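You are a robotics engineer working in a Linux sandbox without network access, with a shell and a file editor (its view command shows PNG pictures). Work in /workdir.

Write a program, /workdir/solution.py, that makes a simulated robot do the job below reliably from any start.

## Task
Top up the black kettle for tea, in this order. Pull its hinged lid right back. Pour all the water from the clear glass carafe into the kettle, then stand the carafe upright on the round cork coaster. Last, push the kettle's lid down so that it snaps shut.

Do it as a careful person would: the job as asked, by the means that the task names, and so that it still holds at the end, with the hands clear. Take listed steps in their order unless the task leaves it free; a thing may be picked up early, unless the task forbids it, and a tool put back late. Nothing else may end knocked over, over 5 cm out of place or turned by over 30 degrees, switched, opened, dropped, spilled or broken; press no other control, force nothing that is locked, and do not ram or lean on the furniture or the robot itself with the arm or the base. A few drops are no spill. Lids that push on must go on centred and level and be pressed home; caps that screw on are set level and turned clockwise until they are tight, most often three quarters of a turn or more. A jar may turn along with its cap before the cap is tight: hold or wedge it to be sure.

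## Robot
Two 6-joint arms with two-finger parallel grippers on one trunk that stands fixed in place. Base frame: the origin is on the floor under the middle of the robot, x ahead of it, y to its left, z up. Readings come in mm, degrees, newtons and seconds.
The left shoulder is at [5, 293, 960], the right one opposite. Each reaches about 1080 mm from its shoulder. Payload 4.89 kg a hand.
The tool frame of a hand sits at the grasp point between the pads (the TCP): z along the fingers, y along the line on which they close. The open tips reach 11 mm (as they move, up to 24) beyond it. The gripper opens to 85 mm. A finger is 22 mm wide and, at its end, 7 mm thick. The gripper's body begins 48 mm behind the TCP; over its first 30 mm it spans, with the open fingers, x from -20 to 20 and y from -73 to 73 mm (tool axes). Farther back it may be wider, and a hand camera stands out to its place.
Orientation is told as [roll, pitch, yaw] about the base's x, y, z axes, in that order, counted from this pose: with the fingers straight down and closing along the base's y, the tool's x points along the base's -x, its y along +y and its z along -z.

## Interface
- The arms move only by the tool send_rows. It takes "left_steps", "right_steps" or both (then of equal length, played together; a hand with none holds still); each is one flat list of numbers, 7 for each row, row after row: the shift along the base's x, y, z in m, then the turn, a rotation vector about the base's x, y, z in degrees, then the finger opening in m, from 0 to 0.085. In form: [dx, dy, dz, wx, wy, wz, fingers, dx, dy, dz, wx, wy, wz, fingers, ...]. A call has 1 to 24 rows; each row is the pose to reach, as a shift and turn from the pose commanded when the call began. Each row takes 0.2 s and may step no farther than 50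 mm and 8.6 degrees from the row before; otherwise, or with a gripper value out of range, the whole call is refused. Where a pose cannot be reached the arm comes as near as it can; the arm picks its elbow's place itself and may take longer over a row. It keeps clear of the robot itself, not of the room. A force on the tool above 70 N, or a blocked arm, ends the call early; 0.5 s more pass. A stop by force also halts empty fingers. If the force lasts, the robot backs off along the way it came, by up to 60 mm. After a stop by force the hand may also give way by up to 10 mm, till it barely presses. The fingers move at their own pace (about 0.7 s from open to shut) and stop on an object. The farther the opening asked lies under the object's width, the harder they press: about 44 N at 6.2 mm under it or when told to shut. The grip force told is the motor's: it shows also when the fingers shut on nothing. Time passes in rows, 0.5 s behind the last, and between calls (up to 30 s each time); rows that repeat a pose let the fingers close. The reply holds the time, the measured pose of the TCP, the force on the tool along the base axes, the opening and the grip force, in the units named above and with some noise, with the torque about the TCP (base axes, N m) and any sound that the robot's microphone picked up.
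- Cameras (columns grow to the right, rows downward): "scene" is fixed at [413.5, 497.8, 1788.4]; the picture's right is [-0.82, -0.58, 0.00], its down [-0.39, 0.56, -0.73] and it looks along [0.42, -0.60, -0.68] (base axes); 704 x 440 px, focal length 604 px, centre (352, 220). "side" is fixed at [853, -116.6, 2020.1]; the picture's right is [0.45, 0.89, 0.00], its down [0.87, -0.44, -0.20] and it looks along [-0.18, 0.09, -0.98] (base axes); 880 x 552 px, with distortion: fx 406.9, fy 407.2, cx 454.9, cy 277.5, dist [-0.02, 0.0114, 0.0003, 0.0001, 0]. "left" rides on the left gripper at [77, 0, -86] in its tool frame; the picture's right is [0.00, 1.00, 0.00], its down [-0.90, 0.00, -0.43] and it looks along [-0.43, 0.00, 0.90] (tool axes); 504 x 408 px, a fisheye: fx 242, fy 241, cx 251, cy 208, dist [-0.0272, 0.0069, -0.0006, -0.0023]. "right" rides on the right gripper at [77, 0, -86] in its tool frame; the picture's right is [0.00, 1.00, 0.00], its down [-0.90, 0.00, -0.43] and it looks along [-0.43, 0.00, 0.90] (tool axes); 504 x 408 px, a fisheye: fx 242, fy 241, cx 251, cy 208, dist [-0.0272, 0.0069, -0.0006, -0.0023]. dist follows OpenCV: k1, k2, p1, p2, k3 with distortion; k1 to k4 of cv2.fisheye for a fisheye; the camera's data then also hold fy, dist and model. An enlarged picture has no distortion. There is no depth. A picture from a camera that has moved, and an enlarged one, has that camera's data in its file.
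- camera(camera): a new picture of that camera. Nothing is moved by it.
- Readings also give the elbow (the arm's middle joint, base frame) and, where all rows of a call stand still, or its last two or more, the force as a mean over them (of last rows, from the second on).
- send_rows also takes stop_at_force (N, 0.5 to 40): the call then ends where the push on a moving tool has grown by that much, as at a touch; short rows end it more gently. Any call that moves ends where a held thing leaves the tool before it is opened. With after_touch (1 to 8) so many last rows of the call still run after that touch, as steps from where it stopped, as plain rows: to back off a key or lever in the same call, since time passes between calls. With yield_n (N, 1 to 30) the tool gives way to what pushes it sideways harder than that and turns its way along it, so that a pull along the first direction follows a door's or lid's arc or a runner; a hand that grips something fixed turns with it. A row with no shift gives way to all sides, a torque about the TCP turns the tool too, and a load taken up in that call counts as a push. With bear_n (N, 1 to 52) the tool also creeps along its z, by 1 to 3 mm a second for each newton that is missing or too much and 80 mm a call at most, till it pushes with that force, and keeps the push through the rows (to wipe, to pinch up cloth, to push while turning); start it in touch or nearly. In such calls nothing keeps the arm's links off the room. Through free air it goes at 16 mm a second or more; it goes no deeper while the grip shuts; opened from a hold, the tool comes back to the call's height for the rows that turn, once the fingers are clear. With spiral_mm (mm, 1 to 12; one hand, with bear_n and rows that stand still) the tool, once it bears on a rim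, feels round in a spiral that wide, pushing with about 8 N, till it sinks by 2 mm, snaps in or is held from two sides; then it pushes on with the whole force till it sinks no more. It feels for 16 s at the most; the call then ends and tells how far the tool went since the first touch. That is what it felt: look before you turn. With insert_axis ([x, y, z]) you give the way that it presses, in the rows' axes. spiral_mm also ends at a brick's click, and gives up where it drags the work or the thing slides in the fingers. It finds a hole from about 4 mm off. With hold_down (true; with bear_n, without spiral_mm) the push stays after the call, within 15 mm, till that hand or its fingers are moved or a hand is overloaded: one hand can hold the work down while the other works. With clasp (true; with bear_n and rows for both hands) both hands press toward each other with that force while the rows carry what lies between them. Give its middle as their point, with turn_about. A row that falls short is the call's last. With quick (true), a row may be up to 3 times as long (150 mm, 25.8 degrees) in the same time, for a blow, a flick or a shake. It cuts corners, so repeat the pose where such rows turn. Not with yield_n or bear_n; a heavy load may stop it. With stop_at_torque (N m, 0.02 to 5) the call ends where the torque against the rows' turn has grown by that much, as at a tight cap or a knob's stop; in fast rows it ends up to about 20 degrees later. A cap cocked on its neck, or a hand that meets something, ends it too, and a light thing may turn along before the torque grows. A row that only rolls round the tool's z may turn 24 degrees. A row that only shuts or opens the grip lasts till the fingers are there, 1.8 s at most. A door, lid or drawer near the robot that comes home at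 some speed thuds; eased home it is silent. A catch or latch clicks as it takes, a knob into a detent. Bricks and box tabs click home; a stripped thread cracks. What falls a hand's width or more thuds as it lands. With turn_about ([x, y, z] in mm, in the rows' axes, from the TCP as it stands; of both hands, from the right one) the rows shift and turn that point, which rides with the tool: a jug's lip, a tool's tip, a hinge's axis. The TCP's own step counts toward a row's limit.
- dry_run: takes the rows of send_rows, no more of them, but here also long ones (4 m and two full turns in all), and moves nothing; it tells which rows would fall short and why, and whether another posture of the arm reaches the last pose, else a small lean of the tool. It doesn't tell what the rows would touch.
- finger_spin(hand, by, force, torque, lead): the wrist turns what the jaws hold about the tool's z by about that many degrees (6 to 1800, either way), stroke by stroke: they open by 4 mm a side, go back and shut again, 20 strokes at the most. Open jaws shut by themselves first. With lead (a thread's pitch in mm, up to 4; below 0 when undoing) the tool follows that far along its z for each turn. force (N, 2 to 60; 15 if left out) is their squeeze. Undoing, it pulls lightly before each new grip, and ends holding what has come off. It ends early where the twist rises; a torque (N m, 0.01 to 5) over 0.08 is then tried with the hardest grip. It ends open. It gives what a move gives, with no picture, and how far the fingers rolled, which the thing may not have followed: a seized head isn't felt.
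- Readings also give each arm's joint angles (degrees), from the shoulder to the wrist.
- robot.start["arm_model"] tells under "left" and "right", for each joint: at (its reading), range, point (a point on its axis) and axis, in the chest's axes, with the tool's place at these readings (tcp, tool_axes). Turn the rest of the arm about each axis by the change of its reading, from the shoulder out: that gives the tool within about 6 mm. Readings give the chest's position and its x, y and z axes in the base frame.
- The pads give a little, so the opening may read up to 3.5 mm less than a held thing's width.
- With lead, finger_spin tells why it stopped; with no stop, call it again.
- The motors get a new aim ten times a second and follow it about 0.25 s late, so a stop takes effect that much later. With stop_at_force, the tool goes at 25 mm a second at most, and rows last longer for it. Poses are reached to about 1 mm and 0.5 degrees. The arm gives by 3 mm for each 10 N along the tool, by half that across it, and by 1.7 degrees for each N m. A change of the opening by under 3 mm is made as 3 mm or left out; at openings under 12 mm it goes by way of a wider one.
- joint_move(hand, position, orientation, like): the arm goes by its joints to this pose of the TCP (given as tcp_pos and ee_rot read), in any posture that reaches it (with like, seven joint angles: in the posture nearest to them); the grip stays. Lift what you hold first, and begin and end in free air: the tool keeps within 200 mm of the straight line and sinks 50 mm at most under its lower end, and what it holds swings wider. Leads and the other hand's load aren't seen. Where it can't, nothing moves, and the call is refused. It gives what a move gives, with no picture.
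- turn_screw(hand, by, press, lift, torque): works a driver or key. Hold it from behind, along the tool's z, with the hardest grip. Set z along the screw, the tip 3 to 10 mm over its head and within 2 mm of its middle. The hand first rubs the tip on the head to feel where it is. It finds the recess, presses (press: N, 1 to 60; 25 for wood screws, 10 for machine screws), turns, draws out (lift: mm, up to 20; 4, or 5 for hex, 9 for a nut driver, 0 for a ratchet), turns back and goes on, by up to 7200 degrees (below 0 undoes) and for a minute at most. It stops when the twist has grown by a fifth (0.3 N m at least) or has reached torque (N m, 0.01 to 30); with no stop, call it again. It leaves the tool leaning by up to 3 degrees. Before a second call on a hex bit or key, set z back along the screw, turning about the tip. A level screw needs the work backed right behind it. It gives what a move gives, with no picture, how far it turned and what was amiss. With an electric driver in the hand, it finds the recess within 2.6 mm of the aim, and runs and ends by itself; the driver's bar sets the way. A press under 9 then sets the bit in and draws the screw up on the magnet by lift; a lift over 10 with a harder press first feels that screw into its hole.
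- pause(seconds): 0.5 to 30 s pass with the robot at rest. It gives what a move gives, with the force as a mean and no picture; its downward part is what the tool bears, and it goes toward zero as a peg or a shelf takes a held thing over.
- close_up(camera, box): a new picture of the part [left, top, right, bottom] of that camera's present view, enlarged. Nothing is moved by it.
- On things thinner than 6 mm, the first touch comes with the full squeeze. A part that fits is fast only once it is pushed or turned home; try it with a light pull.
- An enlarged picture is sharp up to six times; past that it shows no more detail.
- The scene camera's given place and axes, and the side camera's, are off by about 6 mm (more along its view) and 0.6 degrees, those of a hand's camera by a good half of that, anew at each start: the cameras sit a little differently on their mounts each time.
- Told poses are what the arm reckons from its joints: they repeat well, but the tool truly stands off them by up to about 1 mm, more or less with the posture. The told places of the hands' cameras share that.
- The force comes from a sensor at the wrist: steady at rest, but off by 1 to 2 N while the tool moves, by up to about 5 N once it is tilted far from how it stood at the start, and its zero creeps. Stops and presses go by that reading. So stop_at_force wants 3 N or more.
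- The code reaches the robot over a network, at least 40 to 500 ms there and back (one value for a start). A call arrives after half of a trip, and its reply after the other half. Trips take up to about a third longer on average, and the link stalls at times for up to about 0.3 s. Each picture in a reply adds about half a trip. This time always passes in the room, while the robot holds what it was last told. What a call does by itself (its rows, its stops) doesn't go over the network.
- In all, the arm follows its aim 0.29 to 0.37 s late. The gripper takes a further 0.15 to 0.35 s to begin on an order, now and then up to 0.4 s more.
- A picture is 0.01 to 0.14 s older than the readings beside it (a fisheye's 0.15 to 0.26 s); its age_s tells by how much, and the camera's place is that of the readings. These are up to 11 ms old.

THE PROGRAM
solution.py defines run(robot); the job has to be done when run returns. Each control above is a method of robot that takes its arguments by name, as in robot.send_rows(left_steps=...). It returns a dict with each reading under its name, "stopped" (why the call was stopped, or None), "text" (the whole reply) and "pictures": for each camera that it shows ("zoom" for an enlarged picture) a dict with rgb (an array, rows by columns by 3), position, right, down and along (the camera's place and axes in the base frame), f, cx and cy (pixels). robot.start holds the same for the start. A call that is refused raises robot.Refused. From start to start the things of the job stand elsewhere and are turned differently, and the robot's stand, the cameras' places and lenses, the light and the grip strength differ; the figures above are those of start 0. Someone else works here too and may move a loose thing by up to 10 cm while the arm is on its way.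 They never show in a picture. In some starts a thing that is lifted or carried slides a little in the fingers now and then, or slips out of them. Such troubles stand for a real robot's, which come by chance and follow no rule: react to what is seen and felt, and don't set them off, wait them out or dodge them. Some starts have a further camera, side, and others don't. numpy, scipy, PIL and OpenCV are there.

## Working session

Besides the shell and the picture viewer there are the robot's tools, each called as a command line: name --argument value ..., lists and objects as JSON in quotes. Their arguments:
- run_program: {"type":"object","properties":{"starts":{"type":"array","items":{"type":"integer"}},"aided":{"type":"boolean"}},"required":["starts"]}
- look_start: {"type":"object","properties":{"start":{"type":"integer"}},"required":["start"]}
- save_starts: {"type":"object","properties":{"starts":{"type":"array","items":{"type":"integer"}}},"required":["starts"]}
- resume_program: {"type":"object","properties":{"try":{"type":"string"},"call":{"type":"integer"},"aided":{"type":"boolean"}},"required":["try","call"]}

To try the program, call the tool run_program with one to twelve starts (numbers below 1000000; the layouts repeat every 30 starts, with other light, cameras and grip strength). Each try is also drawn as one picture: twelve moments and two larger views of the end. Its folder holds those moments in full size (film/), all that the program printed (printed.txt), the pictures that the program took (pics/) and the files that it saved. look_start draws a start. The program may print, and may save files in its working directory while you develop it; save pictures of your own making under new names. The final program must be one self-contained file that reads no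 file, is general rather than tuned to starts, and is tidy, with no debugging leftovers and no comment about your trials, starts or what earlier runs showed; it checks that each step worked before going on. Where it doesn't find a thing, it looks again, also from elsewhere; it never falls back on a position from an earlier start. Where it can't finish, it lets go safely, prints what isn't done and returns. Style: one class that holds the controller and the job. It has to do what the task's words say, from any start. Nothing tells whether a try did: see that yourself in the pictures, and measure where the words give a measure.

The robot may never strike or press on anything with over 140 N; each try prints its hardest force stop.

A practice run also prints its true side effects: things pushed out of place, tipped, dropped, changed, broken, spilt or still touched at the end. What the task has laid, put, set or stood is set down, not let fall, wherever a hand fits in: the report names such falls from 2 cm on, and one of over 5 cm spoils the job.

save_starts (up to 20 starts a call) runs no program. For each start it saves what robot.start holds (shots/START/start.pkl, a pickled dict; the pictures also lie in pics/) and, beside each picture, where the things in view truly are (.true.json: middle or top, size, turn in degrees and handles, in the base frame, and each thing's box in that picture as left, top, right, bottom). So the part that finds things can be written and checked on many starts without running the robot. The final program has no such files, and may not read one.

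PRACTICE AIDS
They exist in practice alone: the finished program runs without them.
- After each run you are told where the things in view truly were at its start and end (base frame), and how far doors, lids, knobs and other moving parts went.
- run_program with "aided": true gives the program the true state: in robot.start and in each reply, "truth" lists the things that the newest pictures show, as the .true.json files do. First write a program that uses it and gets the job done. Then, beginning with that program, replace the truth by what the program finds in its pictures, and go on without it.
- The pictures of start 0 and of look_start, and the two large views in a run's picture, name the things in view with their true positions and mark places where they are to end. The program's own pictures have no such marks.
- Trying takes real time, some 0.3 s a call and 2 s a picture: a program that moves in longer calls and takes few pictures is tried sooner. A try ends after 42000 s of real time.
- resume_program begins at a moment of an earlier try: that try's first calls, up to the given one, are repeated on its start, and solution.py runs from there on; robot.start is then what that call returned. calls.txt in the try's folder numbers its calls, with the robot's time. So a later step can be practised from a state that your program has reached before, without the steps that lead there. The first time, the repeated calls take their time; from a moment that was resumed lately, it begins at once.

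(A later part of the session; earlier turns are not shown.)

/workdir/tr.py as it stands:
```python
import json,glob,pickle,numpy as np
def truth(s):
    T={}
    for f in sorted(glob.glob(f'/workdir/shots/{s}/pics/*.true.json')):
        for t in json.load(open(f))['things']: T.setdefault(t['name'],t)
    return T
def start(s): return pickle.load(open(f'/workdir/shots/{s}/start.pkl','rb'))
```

```bash
cd /workdir && cat > lib.py <<'E'
import numpy as np, cv2, json
from scipy.spatial.transform import Rotation as Rot
R0=np.diag([-1.,1,-1])
def rot_of(rpy): return Rot.from_euler('xyz',rpy,degrees=True).as_matrix()@R0
def rpy_of(R): return Rot.from_matrix(R@R0.T).as_euler('xyz',degrees=True)
def project(p,P):
    P=np.asarray(P,float); d=P-np.asarray(p['position'])
    x=d@np.asarray(p['right']); y=d@np.asarray(p['down']); z=d@np.asarray(p['along'])
    m=p.get('model'); fy=p.get('fy',p['f'])
    if m=='fisheye':
        r=np.hypot(x,y)+1e-9; t=np.arctan2(r,z); k=p['dist']; t2=t*t
        td=t*(1+t2*(k[0]+t2*(k[1]+t2*(k[2]+t2*k[3])))); a=x*td/r; b=y*td/r
    else:
        a=x/z;b=y/z
        if m is not None and 'dist' in p:
            k1,k2,p1,p2,k3=p['dist']; r2=a*a+b*b; s=1+r2*(k1+r2*(k2+r2*k3))
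            a,b=a*s+2*p1*a*b+p2*(r2+2*a*a), b*s+p1*(r2+2*b*b)+2*p2*a*b
    return np.stack([p['f']*a+p['cx'],fy*b+p['cy']],-1)
def ray(p,uv):
    uv=np.asarray(uv,float); a=(uv[...,0]-p['cx'])/p['f']; b=(uv[...,1]-p['cy'])/p.get('fy',p['f'])
    m=p.get('model')
    if m=='fisheye':
        td=np.hypot(a,b)+1e-9; t=td.copy(); k=p['dist']
        for _ in range(10):
            t2=t*t; t=td/(1+t2*(k[0]+t2*(k[1]+t2*(k[2]+t2*k[3]))))
        x=np.sin(t)*a/td;y=np.sin(t)*b/td;z=np.cos(t)
    else:
        x,y=a,b
        if m is not None and 'dist' in p:
            k1,k2,p1,p2,k3=p['dist']
            for _ in range(8):
                r2=x*x+y*y; s=1+r2*(k1+r2*(k2+r2*k3))
                x,y=(a-2*p1*x*y-p2*(r2+2*x*x))/s,(b-p1*(r2+2*y*y)-2*p2*x*y)/s
        z=np.ones_like(x)
    d=x[...,None]*np.asarray(p['right'])+y[...,None]*np.asarray(p['down'])+z[...,None]*np.asarray(p['along'])
    return d/np.linalg.norm(d,axis=-1,keepdims=True)
def hit(p,uv,z):
    d=ray(p,uv); o=np.asarray(p['position']); return o+d*((z-o[2])/d[...,2])[...,None]
def load(path):
    p=json.load(open(path.replace('.png','.json'))); p['rgb']=cv2.imread(path)[...,::-1].copy(); return p
def fk(m,q):
    R=np.eye(3);t=np.zeros(3);pts=[];axs=[]
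    for i in range(7):
        a=np.array(m['axis'][i]);c=np.array(m['point'][i])
        pts.append(R@c+t);axs.append(R@a)
        if not a.any(): continue
        Ri=Rot.from_rotvec(a/np.linalg.norm(a)*np.radians(q[i]-m['at'][i])).as_matrix()
        t=t+R@(c-Ri@c);R=R@Ri
    return R@np.array(m['tcp'])+t+[0,0,960],R@np.array(m['tool_axes']).T,np.array(pts)+[0,0,960],np.array(axs)
def ik(m,p,R,q0,n=60):
    q=np.array(q0,float);lo,hi=np.array(m['range']).T
    for _ in range(n):
        pp,RR,pts,axs=fk(m,q)
        e=np.r_[p-pp,200*Rot.from_matrix(R@RR.T).as_rotvec()]
        if np.linalg.norm(e)<0.05: break
        J=np.vstack([np.cross(axs,pp-pts).T,200*axs.T])
        dq=np.degrees(J.T@np.linalg.solve(J@J.T+25*np.eye(6),e))
        q=np.clip(q+dq*min(1,20/np.abs(dq).max()),lo,hi)
    return q,np.linalg.norm(e)
def frame(z,xhint):
    z=np.array(z,float);z/=np.linalg.norm(z);x=np.array(xhint,float);x-=z*(x@z);x/=np.linalg.norm(x)
    return np.column_stack([x,np.cross(z,x),z])
E
cat > solution.py <<'E'
import numpy as np
def run(robot):
    T={t['name']:t for t in robot.start['truth']}
    print(robot.start['truth'])
    for cam in ('scene','side'):
        pass
    r=robot.close_up(camera='scene',box=[150,260,310,440]); print(r['text'], r.keys(), {k:{a:b for a,b in v.items() if a!='rgb'} for k,v in r['pictures'].items()})
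    r=robot.close_up(camera='scene',box=[250,135,370,270])
    r=robot.close_up(camera='side',box=[495,300,615,400])
    r=robot.close_up(camera='side',box=[400,420,500,500])
    r=robot.camera(camera='right'); print(r['text'], r.keys())
    r=robot.dry_run(right_steps=[0.3,0,0,0,-45,0,0.085]); print(r)
    r=robot.send_rows(right_steps=[0.03,0,0,0,-5,0,0.085]); print(r['text'], r.keys(), r['pictures'].keys())
    r=robot.pause(seconds=0.5); print(r['text'], r.keys(), r['pictures'].keys())
    print([a for a in dir(robot) if not a.startswith('_')])
E
```

```text
(no output)
```

run_program --starts '[0]' --aided true

```text
start 0: the program ran to its end; ended at 4 s after 8 calls; force stops 0; side effects: none; picture: runs/002_start0/film.png
truly, at the start (base frame, mm): kettle lid middle [951.0, 135.0, 1060.0], turned to -0.0 degrees (shut 0.0, open 82.0); carafe middle [1060.0, -228.0, 970.0], turned 68.0 degrees; kettle middle [950.0, 107.0, 959.0], turned -90.0 degrees; coaster middle [760.0, -207.0, 848.0], turned 62.0 degrees
truly, at the end (base frame, mm): kettle lid middle [951.0, 135.0, 1060.0], turned to -0.0 degrees (shut 0.0, open 82.0); carafe middle [1060.0, -228.0, 970.0], turned 68.0 degrees; kettle middle [950.0, 107.0, 959.0], turned -90.0 degrees; coaster middle [760.0, -207.0, 848.0], turned 62.0 degrees
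truly, parts that move: kettle lid turns from 0 (shut) to 82 (open) degrees: -0 at the start, -0 to -0 on the way, -0 at the end
], 'yaw': 62.0, 'tilt': 0, 'foot_top_z': [845.0, 851.0]}], 'pictures': {}}
t: 2.4
left_tcp_pos: [360.2, 143.7, 1338.1]
left_ee_rot: [0.0, 0.0, 0.0]
left_contact_force: [-0.2, 0.2, 0.2]
left_moment: [-0.03, -0.02, 0.01]
left_gripper_width: 85.2
left_finger_force: 0.1
left_joint angles: [23.4, -7.1, 0.0, 66.7, 59.6, 90.0, 23.4]
left_elbow: [8.9, 434.1, 1382.0]
right_tcp_pos: [373.0, -179.0, 1348.2]
right_ee_rot: [0.0, -4.9, 0.1]
right_contact_force: [-0.6, 0.1, 0.5]
right_moment: [-0.01, -0.07, 0.01]
right_gripper_width: 85.2
right_finger_force: 0.0
right_joint angles: [18.8, -10.8, 0.0, 69.5, 63.3, 91.6, 18.6]
right_elbow: [-18.1, -439.1, 1376.9]
right joints allow a turn about the tool's z of: [150.0, -190.0]
chest position: [-0.1, 0.2, 960.1]
chest axes: [[1.0, 0.0, 0.0002], [0.0, 1.0, 0.0001], [-0.0002, -0.0001, 1.0]] dict_keys(['stopped', 'text', 't', 'left_tcp_pos', 'left_ee_rot', 'left_contact_force', 'left_moment', 'left_gripper_width', 'left_finger_force', 'left_joint angles', 'left_elbow', 'right_tcp_pos', 'right_ee_rot', 'right_contact_force', 'right_moment', 'right_gripper_width', 'right_finger_force', 'right_joint angles', 'right_elbow', "right joints allow a turn about the tool's z of", 'chest position', 'chest axes', 'truth', 'pictures']) dict_keys([])
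t: 3.6
left_tcp_pos: [360.4, 143.8, 1338.0]
left_ee_rot: [0.0, 0.0, 0.0]
left_contact_force: [0.1, 0.2, -0.4]
left_mean force: [0.17, 0.22, -0.15]
left_moment: [-0.03, 0.02, 0.01]
left_gripper_width: 85.2
left_finger_force: 0.2
left_joint angles: [23.4, -7.1, 0.0, 66.7, 59.6, 90.0, 23.4]
left_elbow: [8.9, 434.1, 1382.0]
right_tcp_pos: [373.1, -178.9, 1348.1]
right_ee_rot: [0.0, -5.0, 0.1]
right_contact_force: [-0.3, 0.0, 0.3]
right_mean force: [-0.3, -0.04, 0.27]
right_moment: [-0.01, -0.03, 0.01]
right_gripper_width: 85.2
right_finger_force: 0.0
right_joint angles: [18.8, -10.9, 0.0, 69.6, 63.4, 91.6, 18.6]
right_elbow: [-18.1, -439.1, 1376.9]
chest position: [0.1, 0.2, 960.1]
chest axes: [[1.0, 0.0, 0.0], [0.0, 1.0, 0.0], [0.0, 0.0, 1.0]] dict_keys(['stopped', 'text', 't', 'left_tcp_pos', 'left_ee_rot', 'left_contact_force', 'left_mean force', 'left_moment', 'left_gripper_width', 'left_finger_force', 'left_joint angles', 'left_elbow', 'right_tcp_pos', 'right_ee_rot', 'right_contact_force', 'right_mean force', 'right_moment', 'right_gripper_width', 'right_finger_force', 'right_joint angles', 'right_elbow', 'chest position', 'chest axes', 'truth', 'pictures']) dict_keys([])
['Refused', 'start']
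```

```bash
cd /workdir && ls runs/002_start0 runs/002_start0/*/ && cat runs/002_start0/calls.txt && grep -n -i -A3 "dry\|zoom\|reach" runs/002_start0/printed.txt | cut -c1-900 | head -40; cat > mos.py <<'E'
import sys,cv2,numpy as np
out=sys.argv[1];cols=int(sys.argv[2]);H=int(sys.argv[3]);g=float(sys.argv[4])
ims=[]
for f in sys.argv[5:]:
    im=cv2.imread(f); im=cv2.resize(im,(int(im.shape[1]*H/im.shape[0]),H),interpolation=cv2.INTER_AREA if H<im.shape[0] else cv2.INTER_CUBIC)
    im=(255*(im/255.)**g).astype(np.uint8)
    cv2.putText(im,f.split('/')[-1][:-4],(4,14),0,0.45,(0,255,255),1); ims.append(im)
rows=[np.hstack(ims[i:i+cols]) for i in range(0,len(ims),cols)]
W=max(r.shape[1] for r in rows)
cv2.imwrite(out,np.vstack([np.pad(r,((0,0),(0,W-r.shape[1]),(0,0))) for r in rows]))
E
python3 mos.py view/a.png 2 520 0.6 runs/002_start0/pics/*zoom*.png; cat runs/002_start0/pics/*zoom*.json; python3 -c "
import cv2,glob
for f in sorted(glob.glob('runs/002_start0/pics/*.png')): print(f,cv2.imread(f).shape)"
```

```text
runs/002_start0:
calls.txt
film
film.png
pics
printed.txt
solution.py

runs/002_start0/film/:
00_0s.png
01_0s.png
02_0s.png
03_0s.png
04_0s.png
05_0s.png
06_4s.png
07_4s.png
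08_4s.png
09_4s.png
10_4s.png
11_4s.png

runs/002_start0/pics/:
000_left.json
000_left.png
000_right.json
000_right.png
000_scene.json
000_scene.png
000_side.json
000_side.png
001_zoom.json
001_zoom.png
002_zoom.json
002_zoom.png
003_zoom.json
003_zoom.png
004_zoom.json
004_zoom.png
005_right.json
005_right.png
1 0.1 s close_up
2 0.4 s close_up
3 0.7 s close_up
4 0.9 s close_up
5 1.2 s camera
6 1.5 s dry_run
7 2.4 s send_rows
8 3.6 s pause
2:2.44 times; it has an f, cx and cy of its own dict_keys(['stopped', 'text', '2.44 times; it has an f, cx and cy of its own', 'truth', 'pictures']) {'zoom': {'position': array([ 413.5,  497.8, 1788.4]), 'right': array([-0.818 , -0.5753,  0.    ]), 'down': array([-0.391 ,  0.5559, -0.7336]), 'along': array([ 0.422 , -0.6   , -0.6796]), 'f': 1477.5, 'cx': 650.2, 'cy': -97.8, 'age_s': 0.028}}
3-taken dict_keys(['stopped', 'text', 'taken', 'truth', 'pictures'])
4:{'stopped': None, 'text': 'every row is in reach', 'every row is in reach': '', 'truth': [{'name': 'kettle lid', 'centre': [951.0, 135.0, 1060.0], 'handles': [[950.0, 151.0, 1083.0]], 'moves': 'turns', 'axis': [1.0, 0.0, 0.0], 'pivot': [950.0, 76.0, 1060.0], 'now': -0.0, 'shut_open': [0.0, 82.0]}, {'name': 'carafe', 'centre': [1060.0, -228.0, 970.0], 'size': [98.0, 98.0, 250.0], 'yaw': 68.0, 'tilt': 0, 'foot_top_z': [845.0, 1095.0]}, {'name': 'kettle', 'centre': [950.0, 107.0, 959.0], 'size': [219.0, 156.0, 196.0], 'yaw': -90.0, 'tilt': 0, 'foot_top_z': [861.0, 1057.0], 'handles': [[950.0, 13.0, 974.0]]}, {'name': 'coaster', 'centre': [760.0, -207.0, 848.0], 'size': [100.0, 100.0, 6.0], 'yaw': 62.0, 'tilt': 0, 'foot_top_z': [845.0, 851.0]}], 'pictures': {}}
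5-t: 2.4
6-left_tcp_pos: [360.2, 143.7, 1338.1]
7-left_ee_rot: [0.0, 0.0, 0.0]
{"position": [413.5, 497.8, 1788.4], "right": [-0.818, -0.5753, 0.0], "down": [-0.391, 0.5559, -0.7336], "along": [0.422, -0.6, -0.6796], "f": 1477.5, "cx": 650.2, "cy": -97.8, "age_s": 0.028}{"position": [413.5, 497.8, 1788.4], "right": [-0.818, -0.5753, 0.0], "down": [-0.391, 0.5559, -0.7336], "along": [0.422, -0.6, -0.6796], "f": 1970.0, "cx": 488.9, "cy": 277.0, "age_s": 0.021}{"position": [853.0, -116.6, 2020.1], "right": [0.4511, 0.8925, 0.0], "down": [0.8746, -0.442, -0.1994], "along": [-0.178, 0.09, -0.9799], "f": 2223.8, "cx": -109.0, "cy": -123.1, "age_s": 0.032}{"position": [853.0, -116.6, 2020.1], "right": [0.4511, 0.8925, 0.0], "down": [0.8746, -0.442, -0.1994], "along": [-0.178, 0.09, -0.9799], "f": 2763.7, "cx": 473.5, "cy": -968.8, "age_s": 0.045}runs/002_start0/pics/000_left.png (408, 504, 3)
runs/002_start0/pics/000_right.png (408, 504, 3)
runs/002_start0/pics/000_scene.png (440, 704, 3)
runs/002_start0/pics/000_side.png (552, 880, 3)
runs/002_start0/pics/001_zoom.png (440, 704, 3)
runs/002_start0/pics/002_zoom.png (440, 704, 3)
runs/002_start0/pics/003_zoom.png (548, 880, 3)
runs/002_start0/pics/004_zoom.png (548, 880, 3)
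runs/002_start0/pics/005_right.png (408, 504, 3)
```

View /workdir/view/a.png

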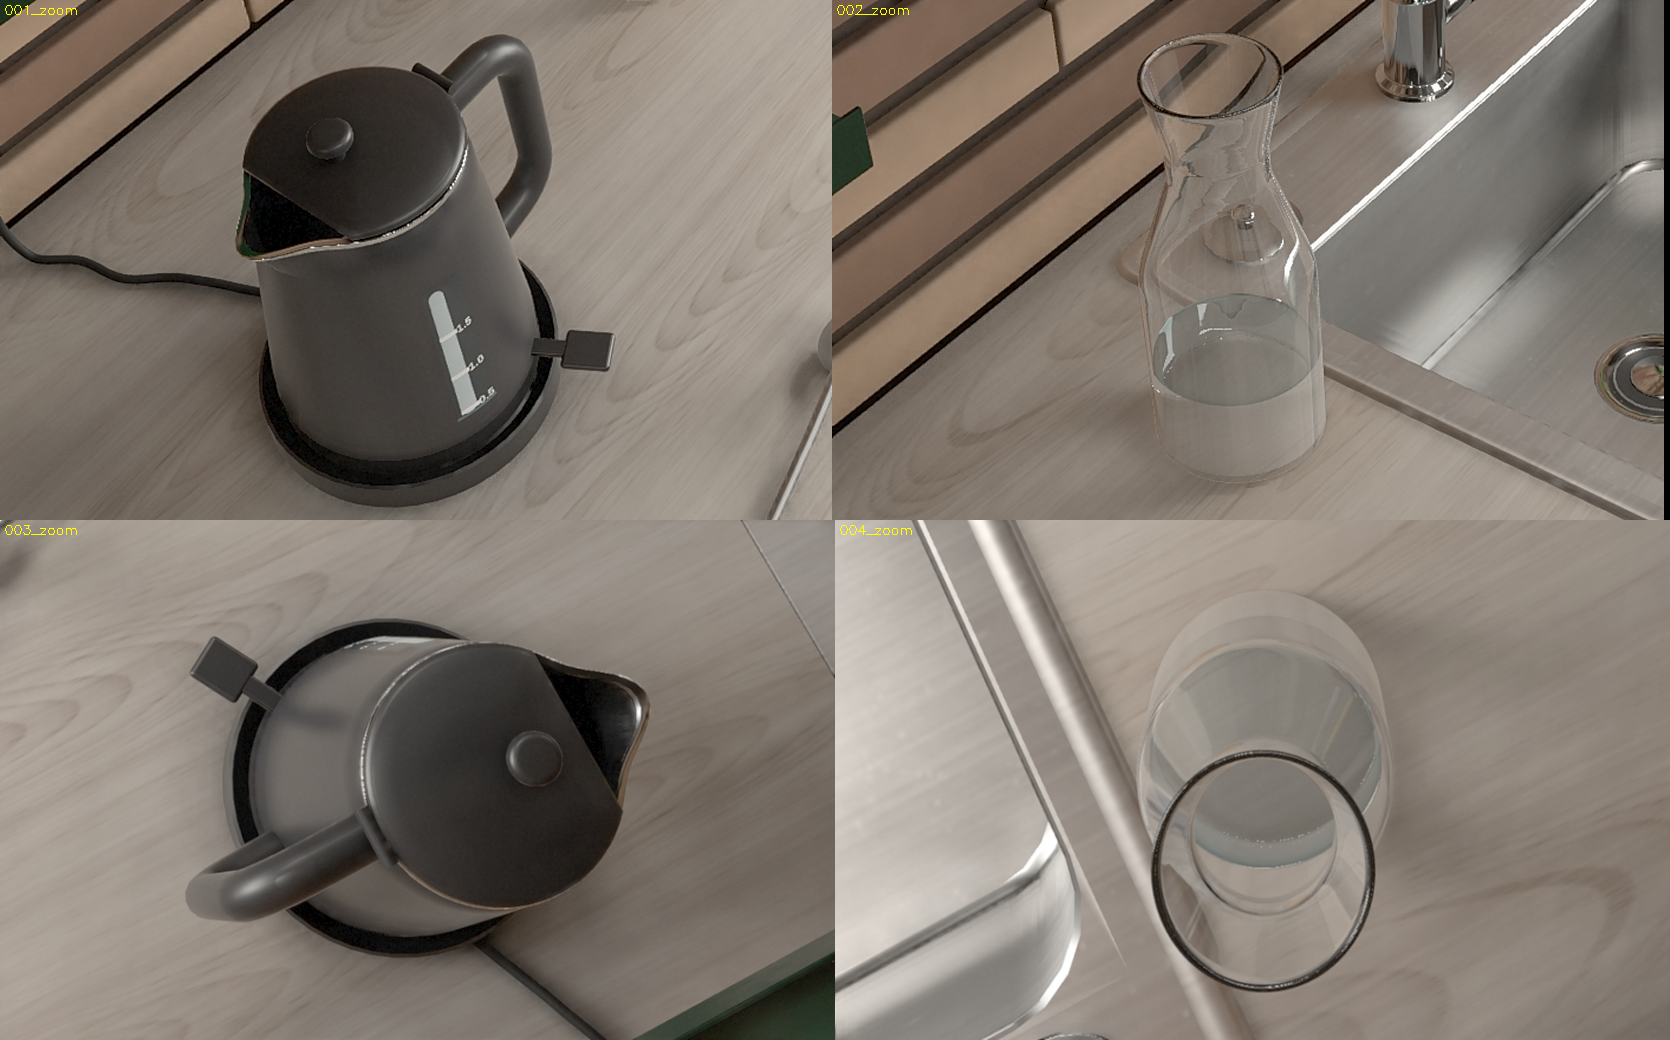

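```bash
cd /workdir && cat > solution.py <<'E'
import numpy as np
from scipy.spatial.transform import Rotation as Rot
R0=np.diag([-1.,1,-1])
def rot_of(rpy): return Rot.from_euler('xyz',rpy,degrees=True).as_matrix()@R0
def frame(z,xhint):
    z=np.array(z,float);z/=np.linalg.norm(z);x=np.array(xhint,float);x-=z*(x@z);x/=np.linalg.norm(x)
    return np.column_stack([x,np.cross(z,x),z])
class C:
    def __init__(s,r): s.r=r; s.st=r.start
    def pose(s,h): return np.array(s.st[h+'_tcp_pos']),rot_of(s.st[h+'_ee_rot'])
    def go(s,h,p,R,w=85,**k):
        p0,Ra=s.pose(h); rv=Rot.from_matrix(R@Ra.T).as_rotvec(degrees=True)
        n=int(max(np.linalg.norm(p-p0)/45,np.linalg.norm(rv)/8,1))+1
        rows=[]
        for i in range(1,n+1): rows+=[*((p-p0)*i/n/1000),*(rv*i/n),w/1000]
        s.st=s.r.send_rows(**{h+'_steps':[float(v) for v in rows]},**k)
        print(h,s.st['stopped'],s.st[h+'_tcp_pos'],np.round(p),s.st[h+'_joint angles'])
def run(robot):
    c=C(robot)
    T={t['name']:t for t in robot.start['truth']}
    K=np.array(T['kettle lid']['centre']); Cf=np.array(T['carafe']['centre'])
    c.go('left',np.array([K[0]-230,K[1],1130]),frame([np.cos(.35),0,-np.sin(.35)],[0,0,-1]))
    robot.camera(camera='left'); robot.close_up(camera='left',box=[150,130,350,330])
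    c.go('left',np.array([K[0]-200,K[1],1060]),frame([np.cos(.0),0,-np.sin(.0)],[0,0,-1]))
    robot.camera(camera='left'); robot.close_up(camera='left',box=[150,130,350,330])
    c.go('right',np.array([Cf[0]-200,Cf[1]-40,1100]),frame([1,.2,-.35],[0,0,-1]))
    robot.camera(camera='right'); robot.close_up(camera='right',box=[130,100,370,340])
    c.go('right',np.array([Cf[0]-130,Cf[1]-26,1045]),frame([1,.2,0],[0,0,-1]))
    robot.camera(camera='right'); robot.close_up(camera='right',box=[120,60,380,320])
    robot.camera(camera='scene'); robot.camera(camera='side')
E
```

```text
(no output)
```

run_program --starts '[3]' --aided true

```text
start 3: the program ran to its end; ended at 10 s after 14 calls; force stops 0; side effects: none; picture: runs/003_start3/film.png
truly, at the start (base frame, mm): kettle lid middle [851.0, 85.0, 1060.0], turned to -0.0 degrees (shut 0.0, open 82.0); carafe middle [861.0, -259.0, 970.0], turned 34.0 degrees; kettle middle [850.0, 57.0, 959.0], turned -90.0 degrees; coaster middle [599.0, -241.0, 848.0], turned 80.0 degrees
truly, at the end (base frame, mm): kettle lid middle [851.0, 85.0, 1060.0], turned to -0.0 degrees (shut 0.0, open 82.0); carafe middle [861.0, -259.0, 970.0], turned 34.0 degrees; kettle middle [850.0, 57.0, 959.0], turned -90.0 degrees; coaster middle [599.0, -241.0, 848.0], turned 80.0 degrees; kettle switch middle [753.0, 33.0, 883.0], turned to 0.0 degrees (shut 0.0, open 14.0); filled tea infuser middle [623.0, -13.0, 865.0], turned 100.0 degrees; kettle base middle [850.0, 88.0, 856.0], turned -90.0 degrees; top sink counter drawer middle [774.0, 47.0, 722.0], slid to 0.0 (shut 0.0, open 485.0); kitchen scale tare button middle [544.0, 415.0, 864.0], slid to -0.0 (shut 0.0, open 2.0); plug middle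 [1064.0, -419.0, 861.0], turned -90.0 degrees; tap spout middle [992.0, -609.0, 1117.0], turned to 0.0 degrees (shut 0.0, open 60.0); kitchen scale middle [630.0, 470.0, 854.0], turned -90.0 degrees; espresso cup middle [1050.0, 120.0, 1238.0], turned -160.0 degrees
truly, parts that move: kettle lid turns from 0 (shut) to 82 (open) degrees: -0 at the start, -0 to -0 on the way, -0 at the end; kettle switch turns from 0 (shut) to 14 (open) degrees: 0 at the start, 0 to 0 on the way, 0 at the end; kitchen scale tare button slides from 0 (shut) to 2 (open) mm: -0 at the start, -0 to -0 on the way, -0 at the end; top sink counter drawer slides from 0 (shut) to 485 (open) mm: 0 at the start, 0 to 0 on the way, 0 at the end; tap spout turns from 0 (shut) to 60 (open) degrees: 0 at the start, 0 to 0 on the way, 0 at the end
left None [620.2, 84.9, 1131.0] [ 621.   85. 1130.] [28.6, 15.1, 0.0, 114.1, 196.4, 116.6, 10.5]
left None [651.1, 85.0, 1059.3] [ 651.   85. 1060.] [27.7, 38.2, 0.0, 110.7, 239.1, 117.8, 0.3]
right None [660.5, -298.1, 1100.4] [ 661. -299. 1100.] [-8.7, 9.0, 0.0, 129.7, 208.4, 71.2, -6.9]
right None [730.9, -285.4, 1044.7] [ 731. -285. 1045.] [-6.4, 36.8, 0.0, 118.1, 244.6, 72.3, -0.1]
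```

```bash
cd /workdir && ls runs/003_start3/pics/*.png && python3 mos.py view/a.png 4 408 0.7 $(ls runs/003_start3/pics/*.png | grep -v 000_ | head -8); python3 mos.py view/b.png 2 550 0.7 $(ls runs/003_start3/pics/*.png | grep -v 000_ | tail -2)
```

```text
runs/003_start3/pics/000_left.png
runs/003_start3/pics/000_right.png
runs/003_start3/pics/000_scene.png
runs/003_start3/pics/000_side.png
runs/003_start3/pics/002_left.png
runs/003_start3/pics/003_zoom.png
runs/003_start3/pics/005_left.png
runs/003_start3/pics/006_zoom.png
runs/003_start3/pics/009_right.png
runs/003_start3/pics/010_zoom.png
runs/003_start3/pics/012_right.png
runs/003_start3/pics/013_zoom.png
runs/003_start3/pics/014_scene.png
runs/003_start3/pics/015_side.png
```

View /workdir/view/a.png

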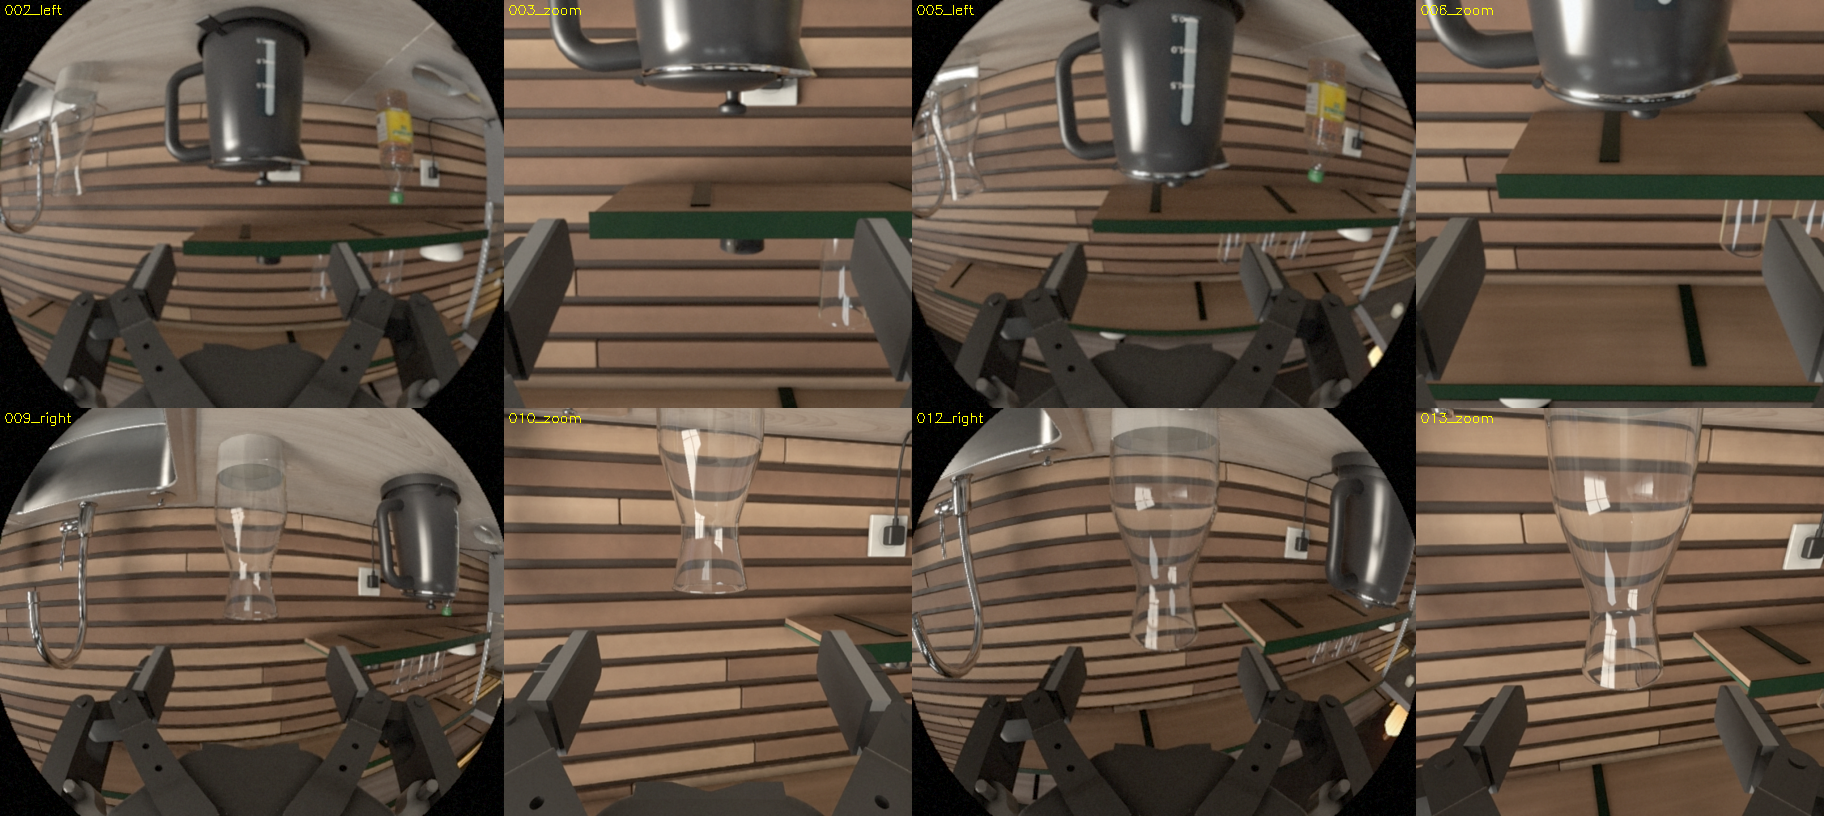

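View /workdir/runs/003_start3/film.png

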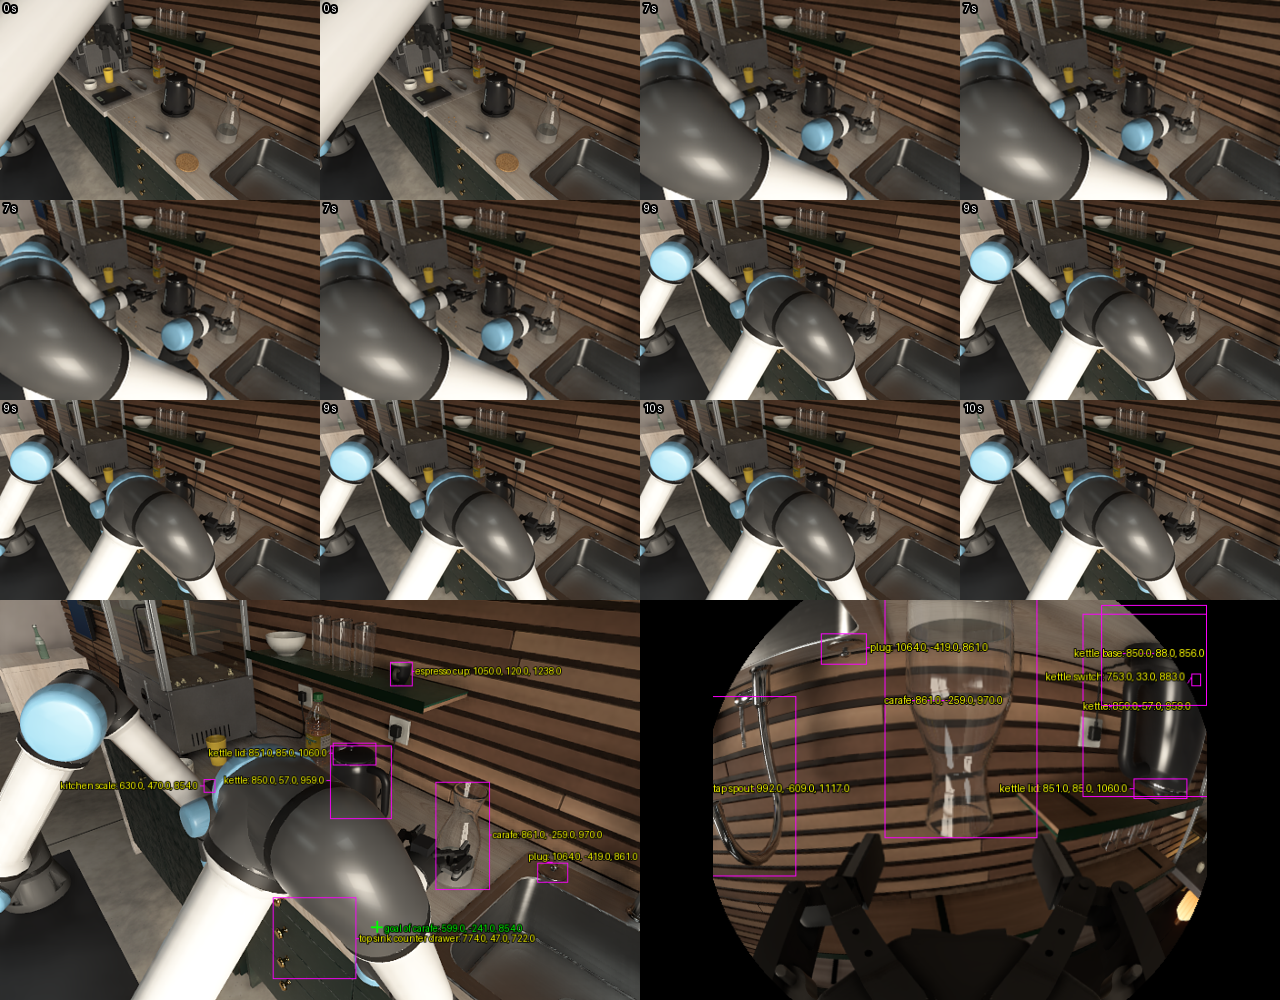

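View /workdir/view/b.png

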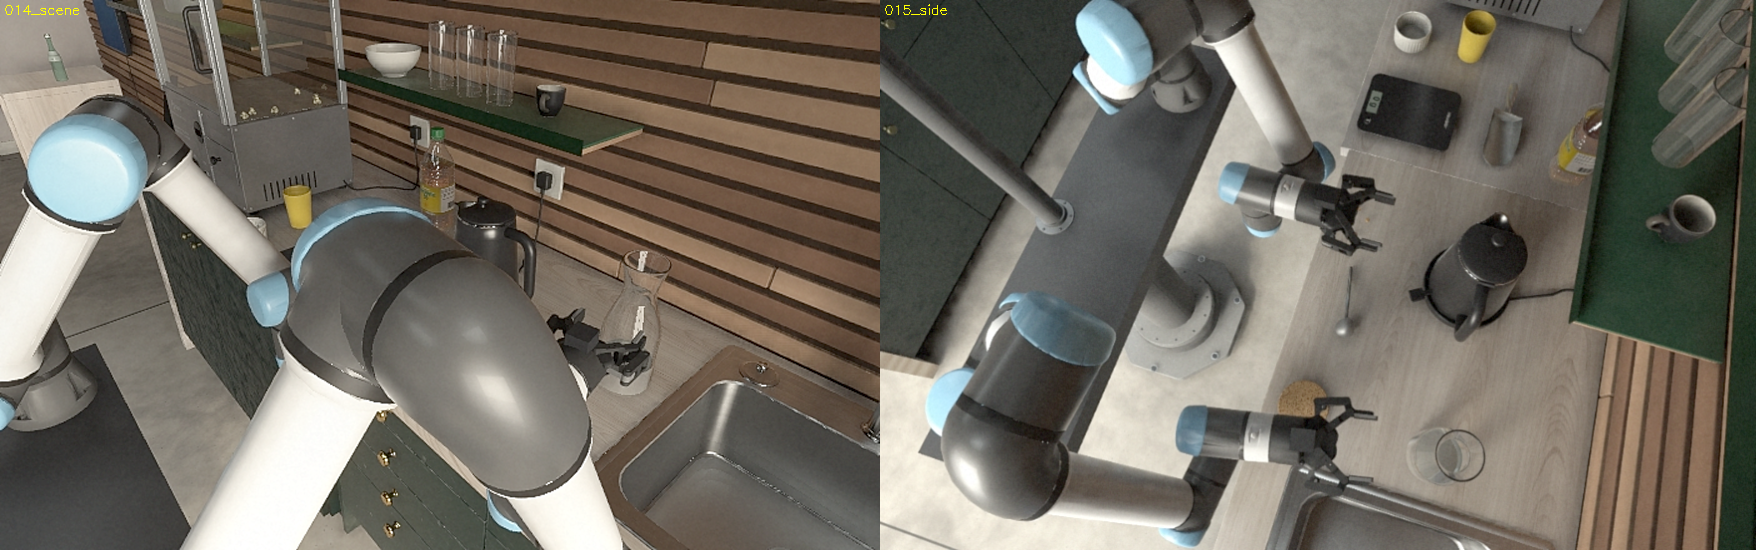

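```bash
cd /workdir && cat > t1.py <<'E'
from lib import *
def rect(p,c,z0,z1,hw,s=4,u=None,g=0.6):
    v=np.array([c[0],c[1]])-np.array(p['position'][:2]);v/=np.linalg.norm(v)
    if u is None: u=np.array([v[1],-v[0]])
    A,Z=np.meshgrid(np.arange(-hw,hw,1/s),np.arange(z1,z0,-1/s))
    P=np.stack([c[0]+A*u[0],c[1]+A*u[1],Z],-1); uv=project(p,P).astype(np.float32)
    im=cv2.remap(p['rgb'],uv[...,0],uv[...,1],cv2.INTER_CUBIC)[...,::-1].copy()
    im=(255*(im/255.)**g).astype(np.uint8)
    for z in range(int(np.ceil(z0/10)*10),int(z1),10):
        y=int((z1-z)*s); cv2.line(im,(0,y),(12,y),(0,255,255)); cv2.putText(im,str(z),(14,y+4),0,0.35,(0,255,255))
        for a in range(-hw//10*10,hw,10): cv2.circle(im,(int((a+hw)*s),y),1,(0,255,0) if a else (0,0,255),-1)
    return im
if __name__=='__main__':
    d='runs/003_start3/pics/'
    ims=[rect(load(d+f),(861,-259),835,1110,70,3.5) for f in ('010_zoom.png','013_zoom.png')]
    cv2.imwrite('view/a.png',np.hstack(ims))
    cv2.imwrite('view/b.png',rect(load(d+'003_zoom.png'),(850,86),1000,1110,130,6,u=(0,-1)))
E
python3 t1.py
```

```text
(no output)
```

View /workdir/view/a.png

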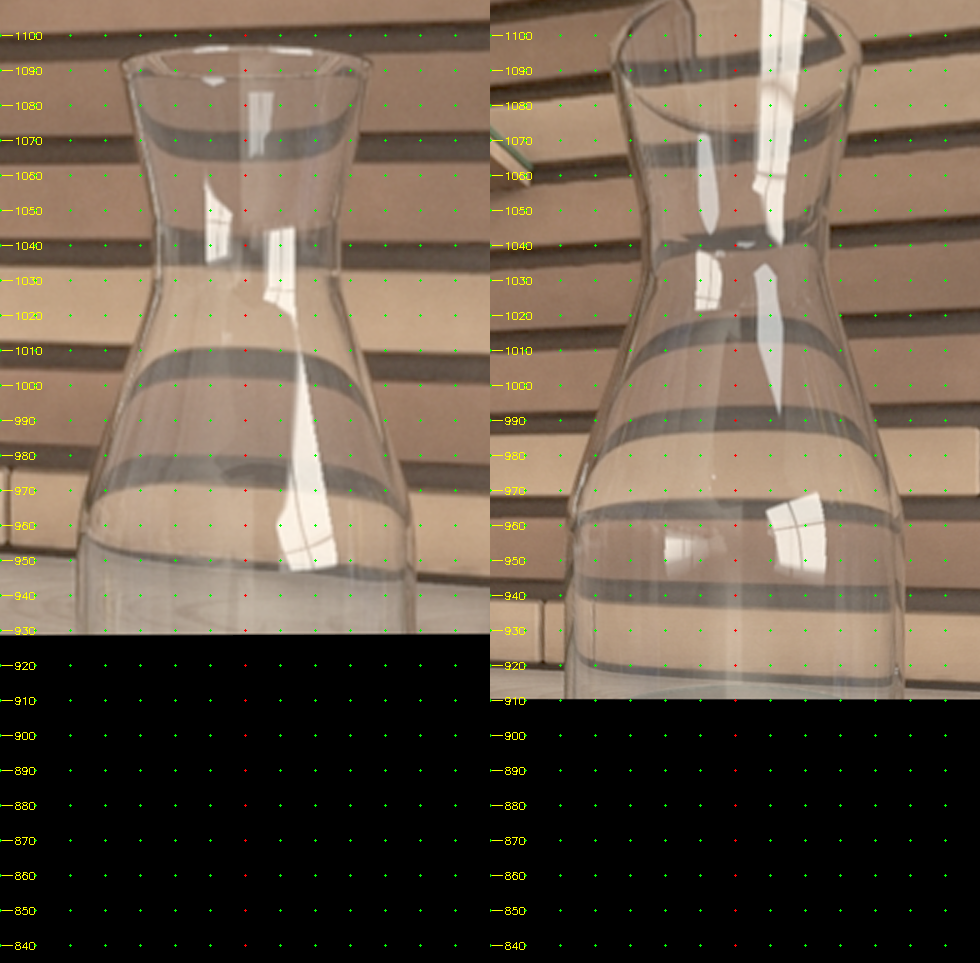

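View /workdir/view/b.png

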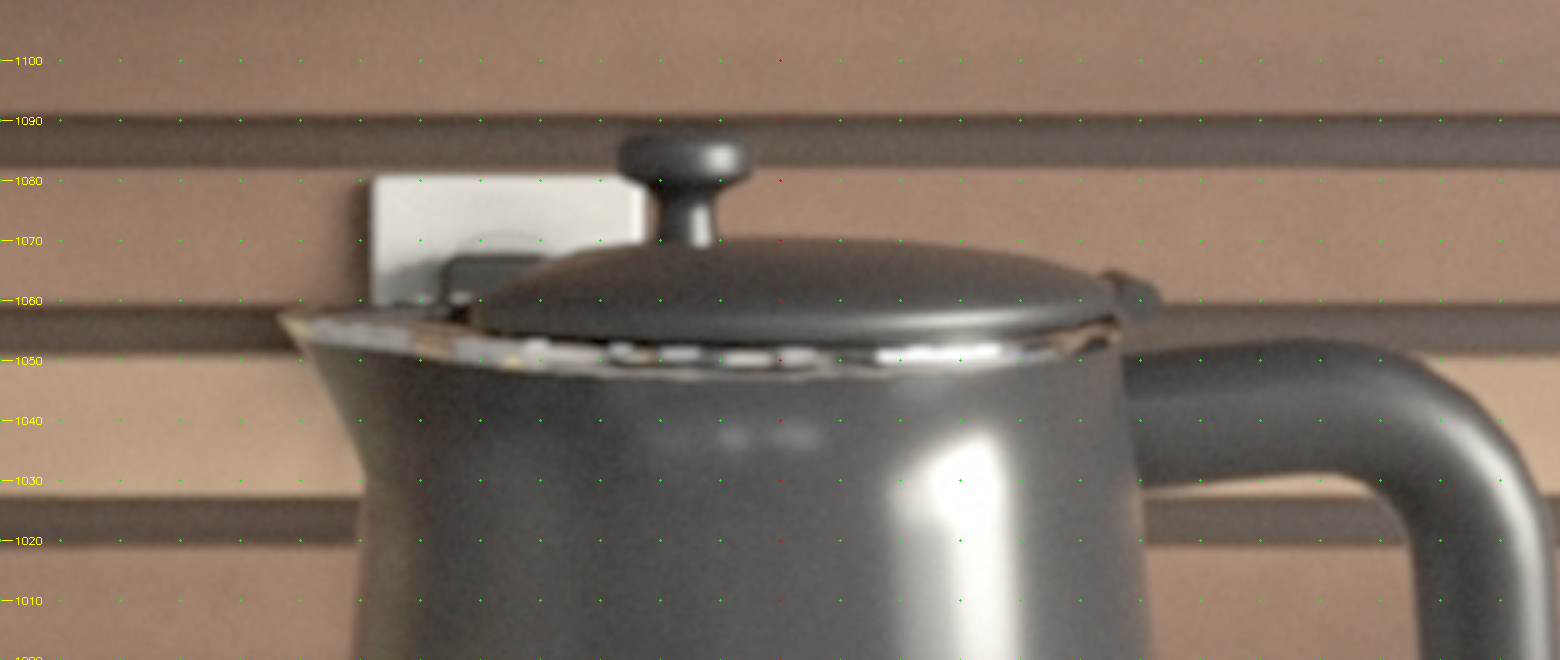

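```bash
cd /workdir && cat > t2.py <<'E'
from lib import *
def tri(obs):
    A=np.zeros((3,3));b=np.zeros(3)
    for p,uv in obs:
        d=ray(p,uv);M=np.eye(3)-np.outer(d,d);A+=M;b+=M@np.array(p['position'])
    return np.linalg.solve(A,b).round()
d='runs/003_start3/pics/'
a=load(d+'003_zoom.png');b=load(d+'010_zoom.png');c=load(d+'013_zoom.png');e=load(d+'006_zoom.png')
print(a['rgb'].shape)
sc=load(d+'014_scene.png');sd=load(d+'015_side.png')
print('shelf front corner top',tri([(a,(590-504,238)),(e,(1500-1416,197)),(sc,(582*.8,148*.8)),(sd,((1570-880)*552/550,321*552/550))]))
print('shelf front corner bottom',tri([(a,(590-504,212)),(e,(1497-1416,175)),(sc,(582*.8,156*.8))]))
print('shelf back corner',tri([(sc,(643*.8,126*.8)),(sd,((1722-880)*552/550,361*552/550))]))
print('upper shelf', hit(sd,(1752-880,20),1500))
print('counter edge', hit(sd,(1300-880,320),845),'wall',hit(sd,(1600-880,400),845))
l=load(d+'005_left.png'); r=load(d+'012_right.png')
print('upper shelf front', ray(l,(1160-912,338)), l['position'], ray(r,(1130-912,745-408)))
print('bottle top',tri([(sc,(438*.8,130*.8)),(load(d+'002_left.png'),(397,200))]))
E
python3 t2.py; python3 - <<'E'
import cv2,numpy as np
from tr import *
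ims=[]
for s,b in ((2,(110,0,270,150)),(15,(0,0,200,230)),(12,(30,0,260,210)),(4,(480,40,704,260)),(5,(30,0,290,170)),(1,(0,100,180,340))):
    im=start(s)['pictures']['scene']['rgb'][b[1]:b[3],b[0]:b[2],::-1]
    im=cv2.resize(im,(int(im.shape[1]*480/im.shape[0]),480),interpolation=cv2.INTER_CUBIC)
    ims.append((255*(im/255.)**.5).astype(np.uint8))
r=[np.hstack(ims[:3]),np.hstack(ims[3:])];W=max(x.shape[1] for x in r)
cv2.imwrite('view/a.png',np.vstack([np.pad(x,((0,0),(0,W-x.shape[1]),(0,0))) for x in r]))
E
```

```text
(504, 504, 3)
shelf front corner top [ 949.  -49. 1187.]
shelf front corner bottom [ 954.  -52. 1167.]
shelf back corner [1141.  -41. 1216.]
upper shelf [ 959.89815647  210.58499018 1500.        ]
counter edge [532.06921671 -73.11724915 845.        ] wall [1148.82754816  -50.51055326  845.        ]
upper shelf front [ 0.5459848  -0.00637398  0.83777083] [565.0, 84.4, 981.2] [ 0.56269157 -0.01960497  0.82643441]
bottle top [1011.  437. 1120.]
```

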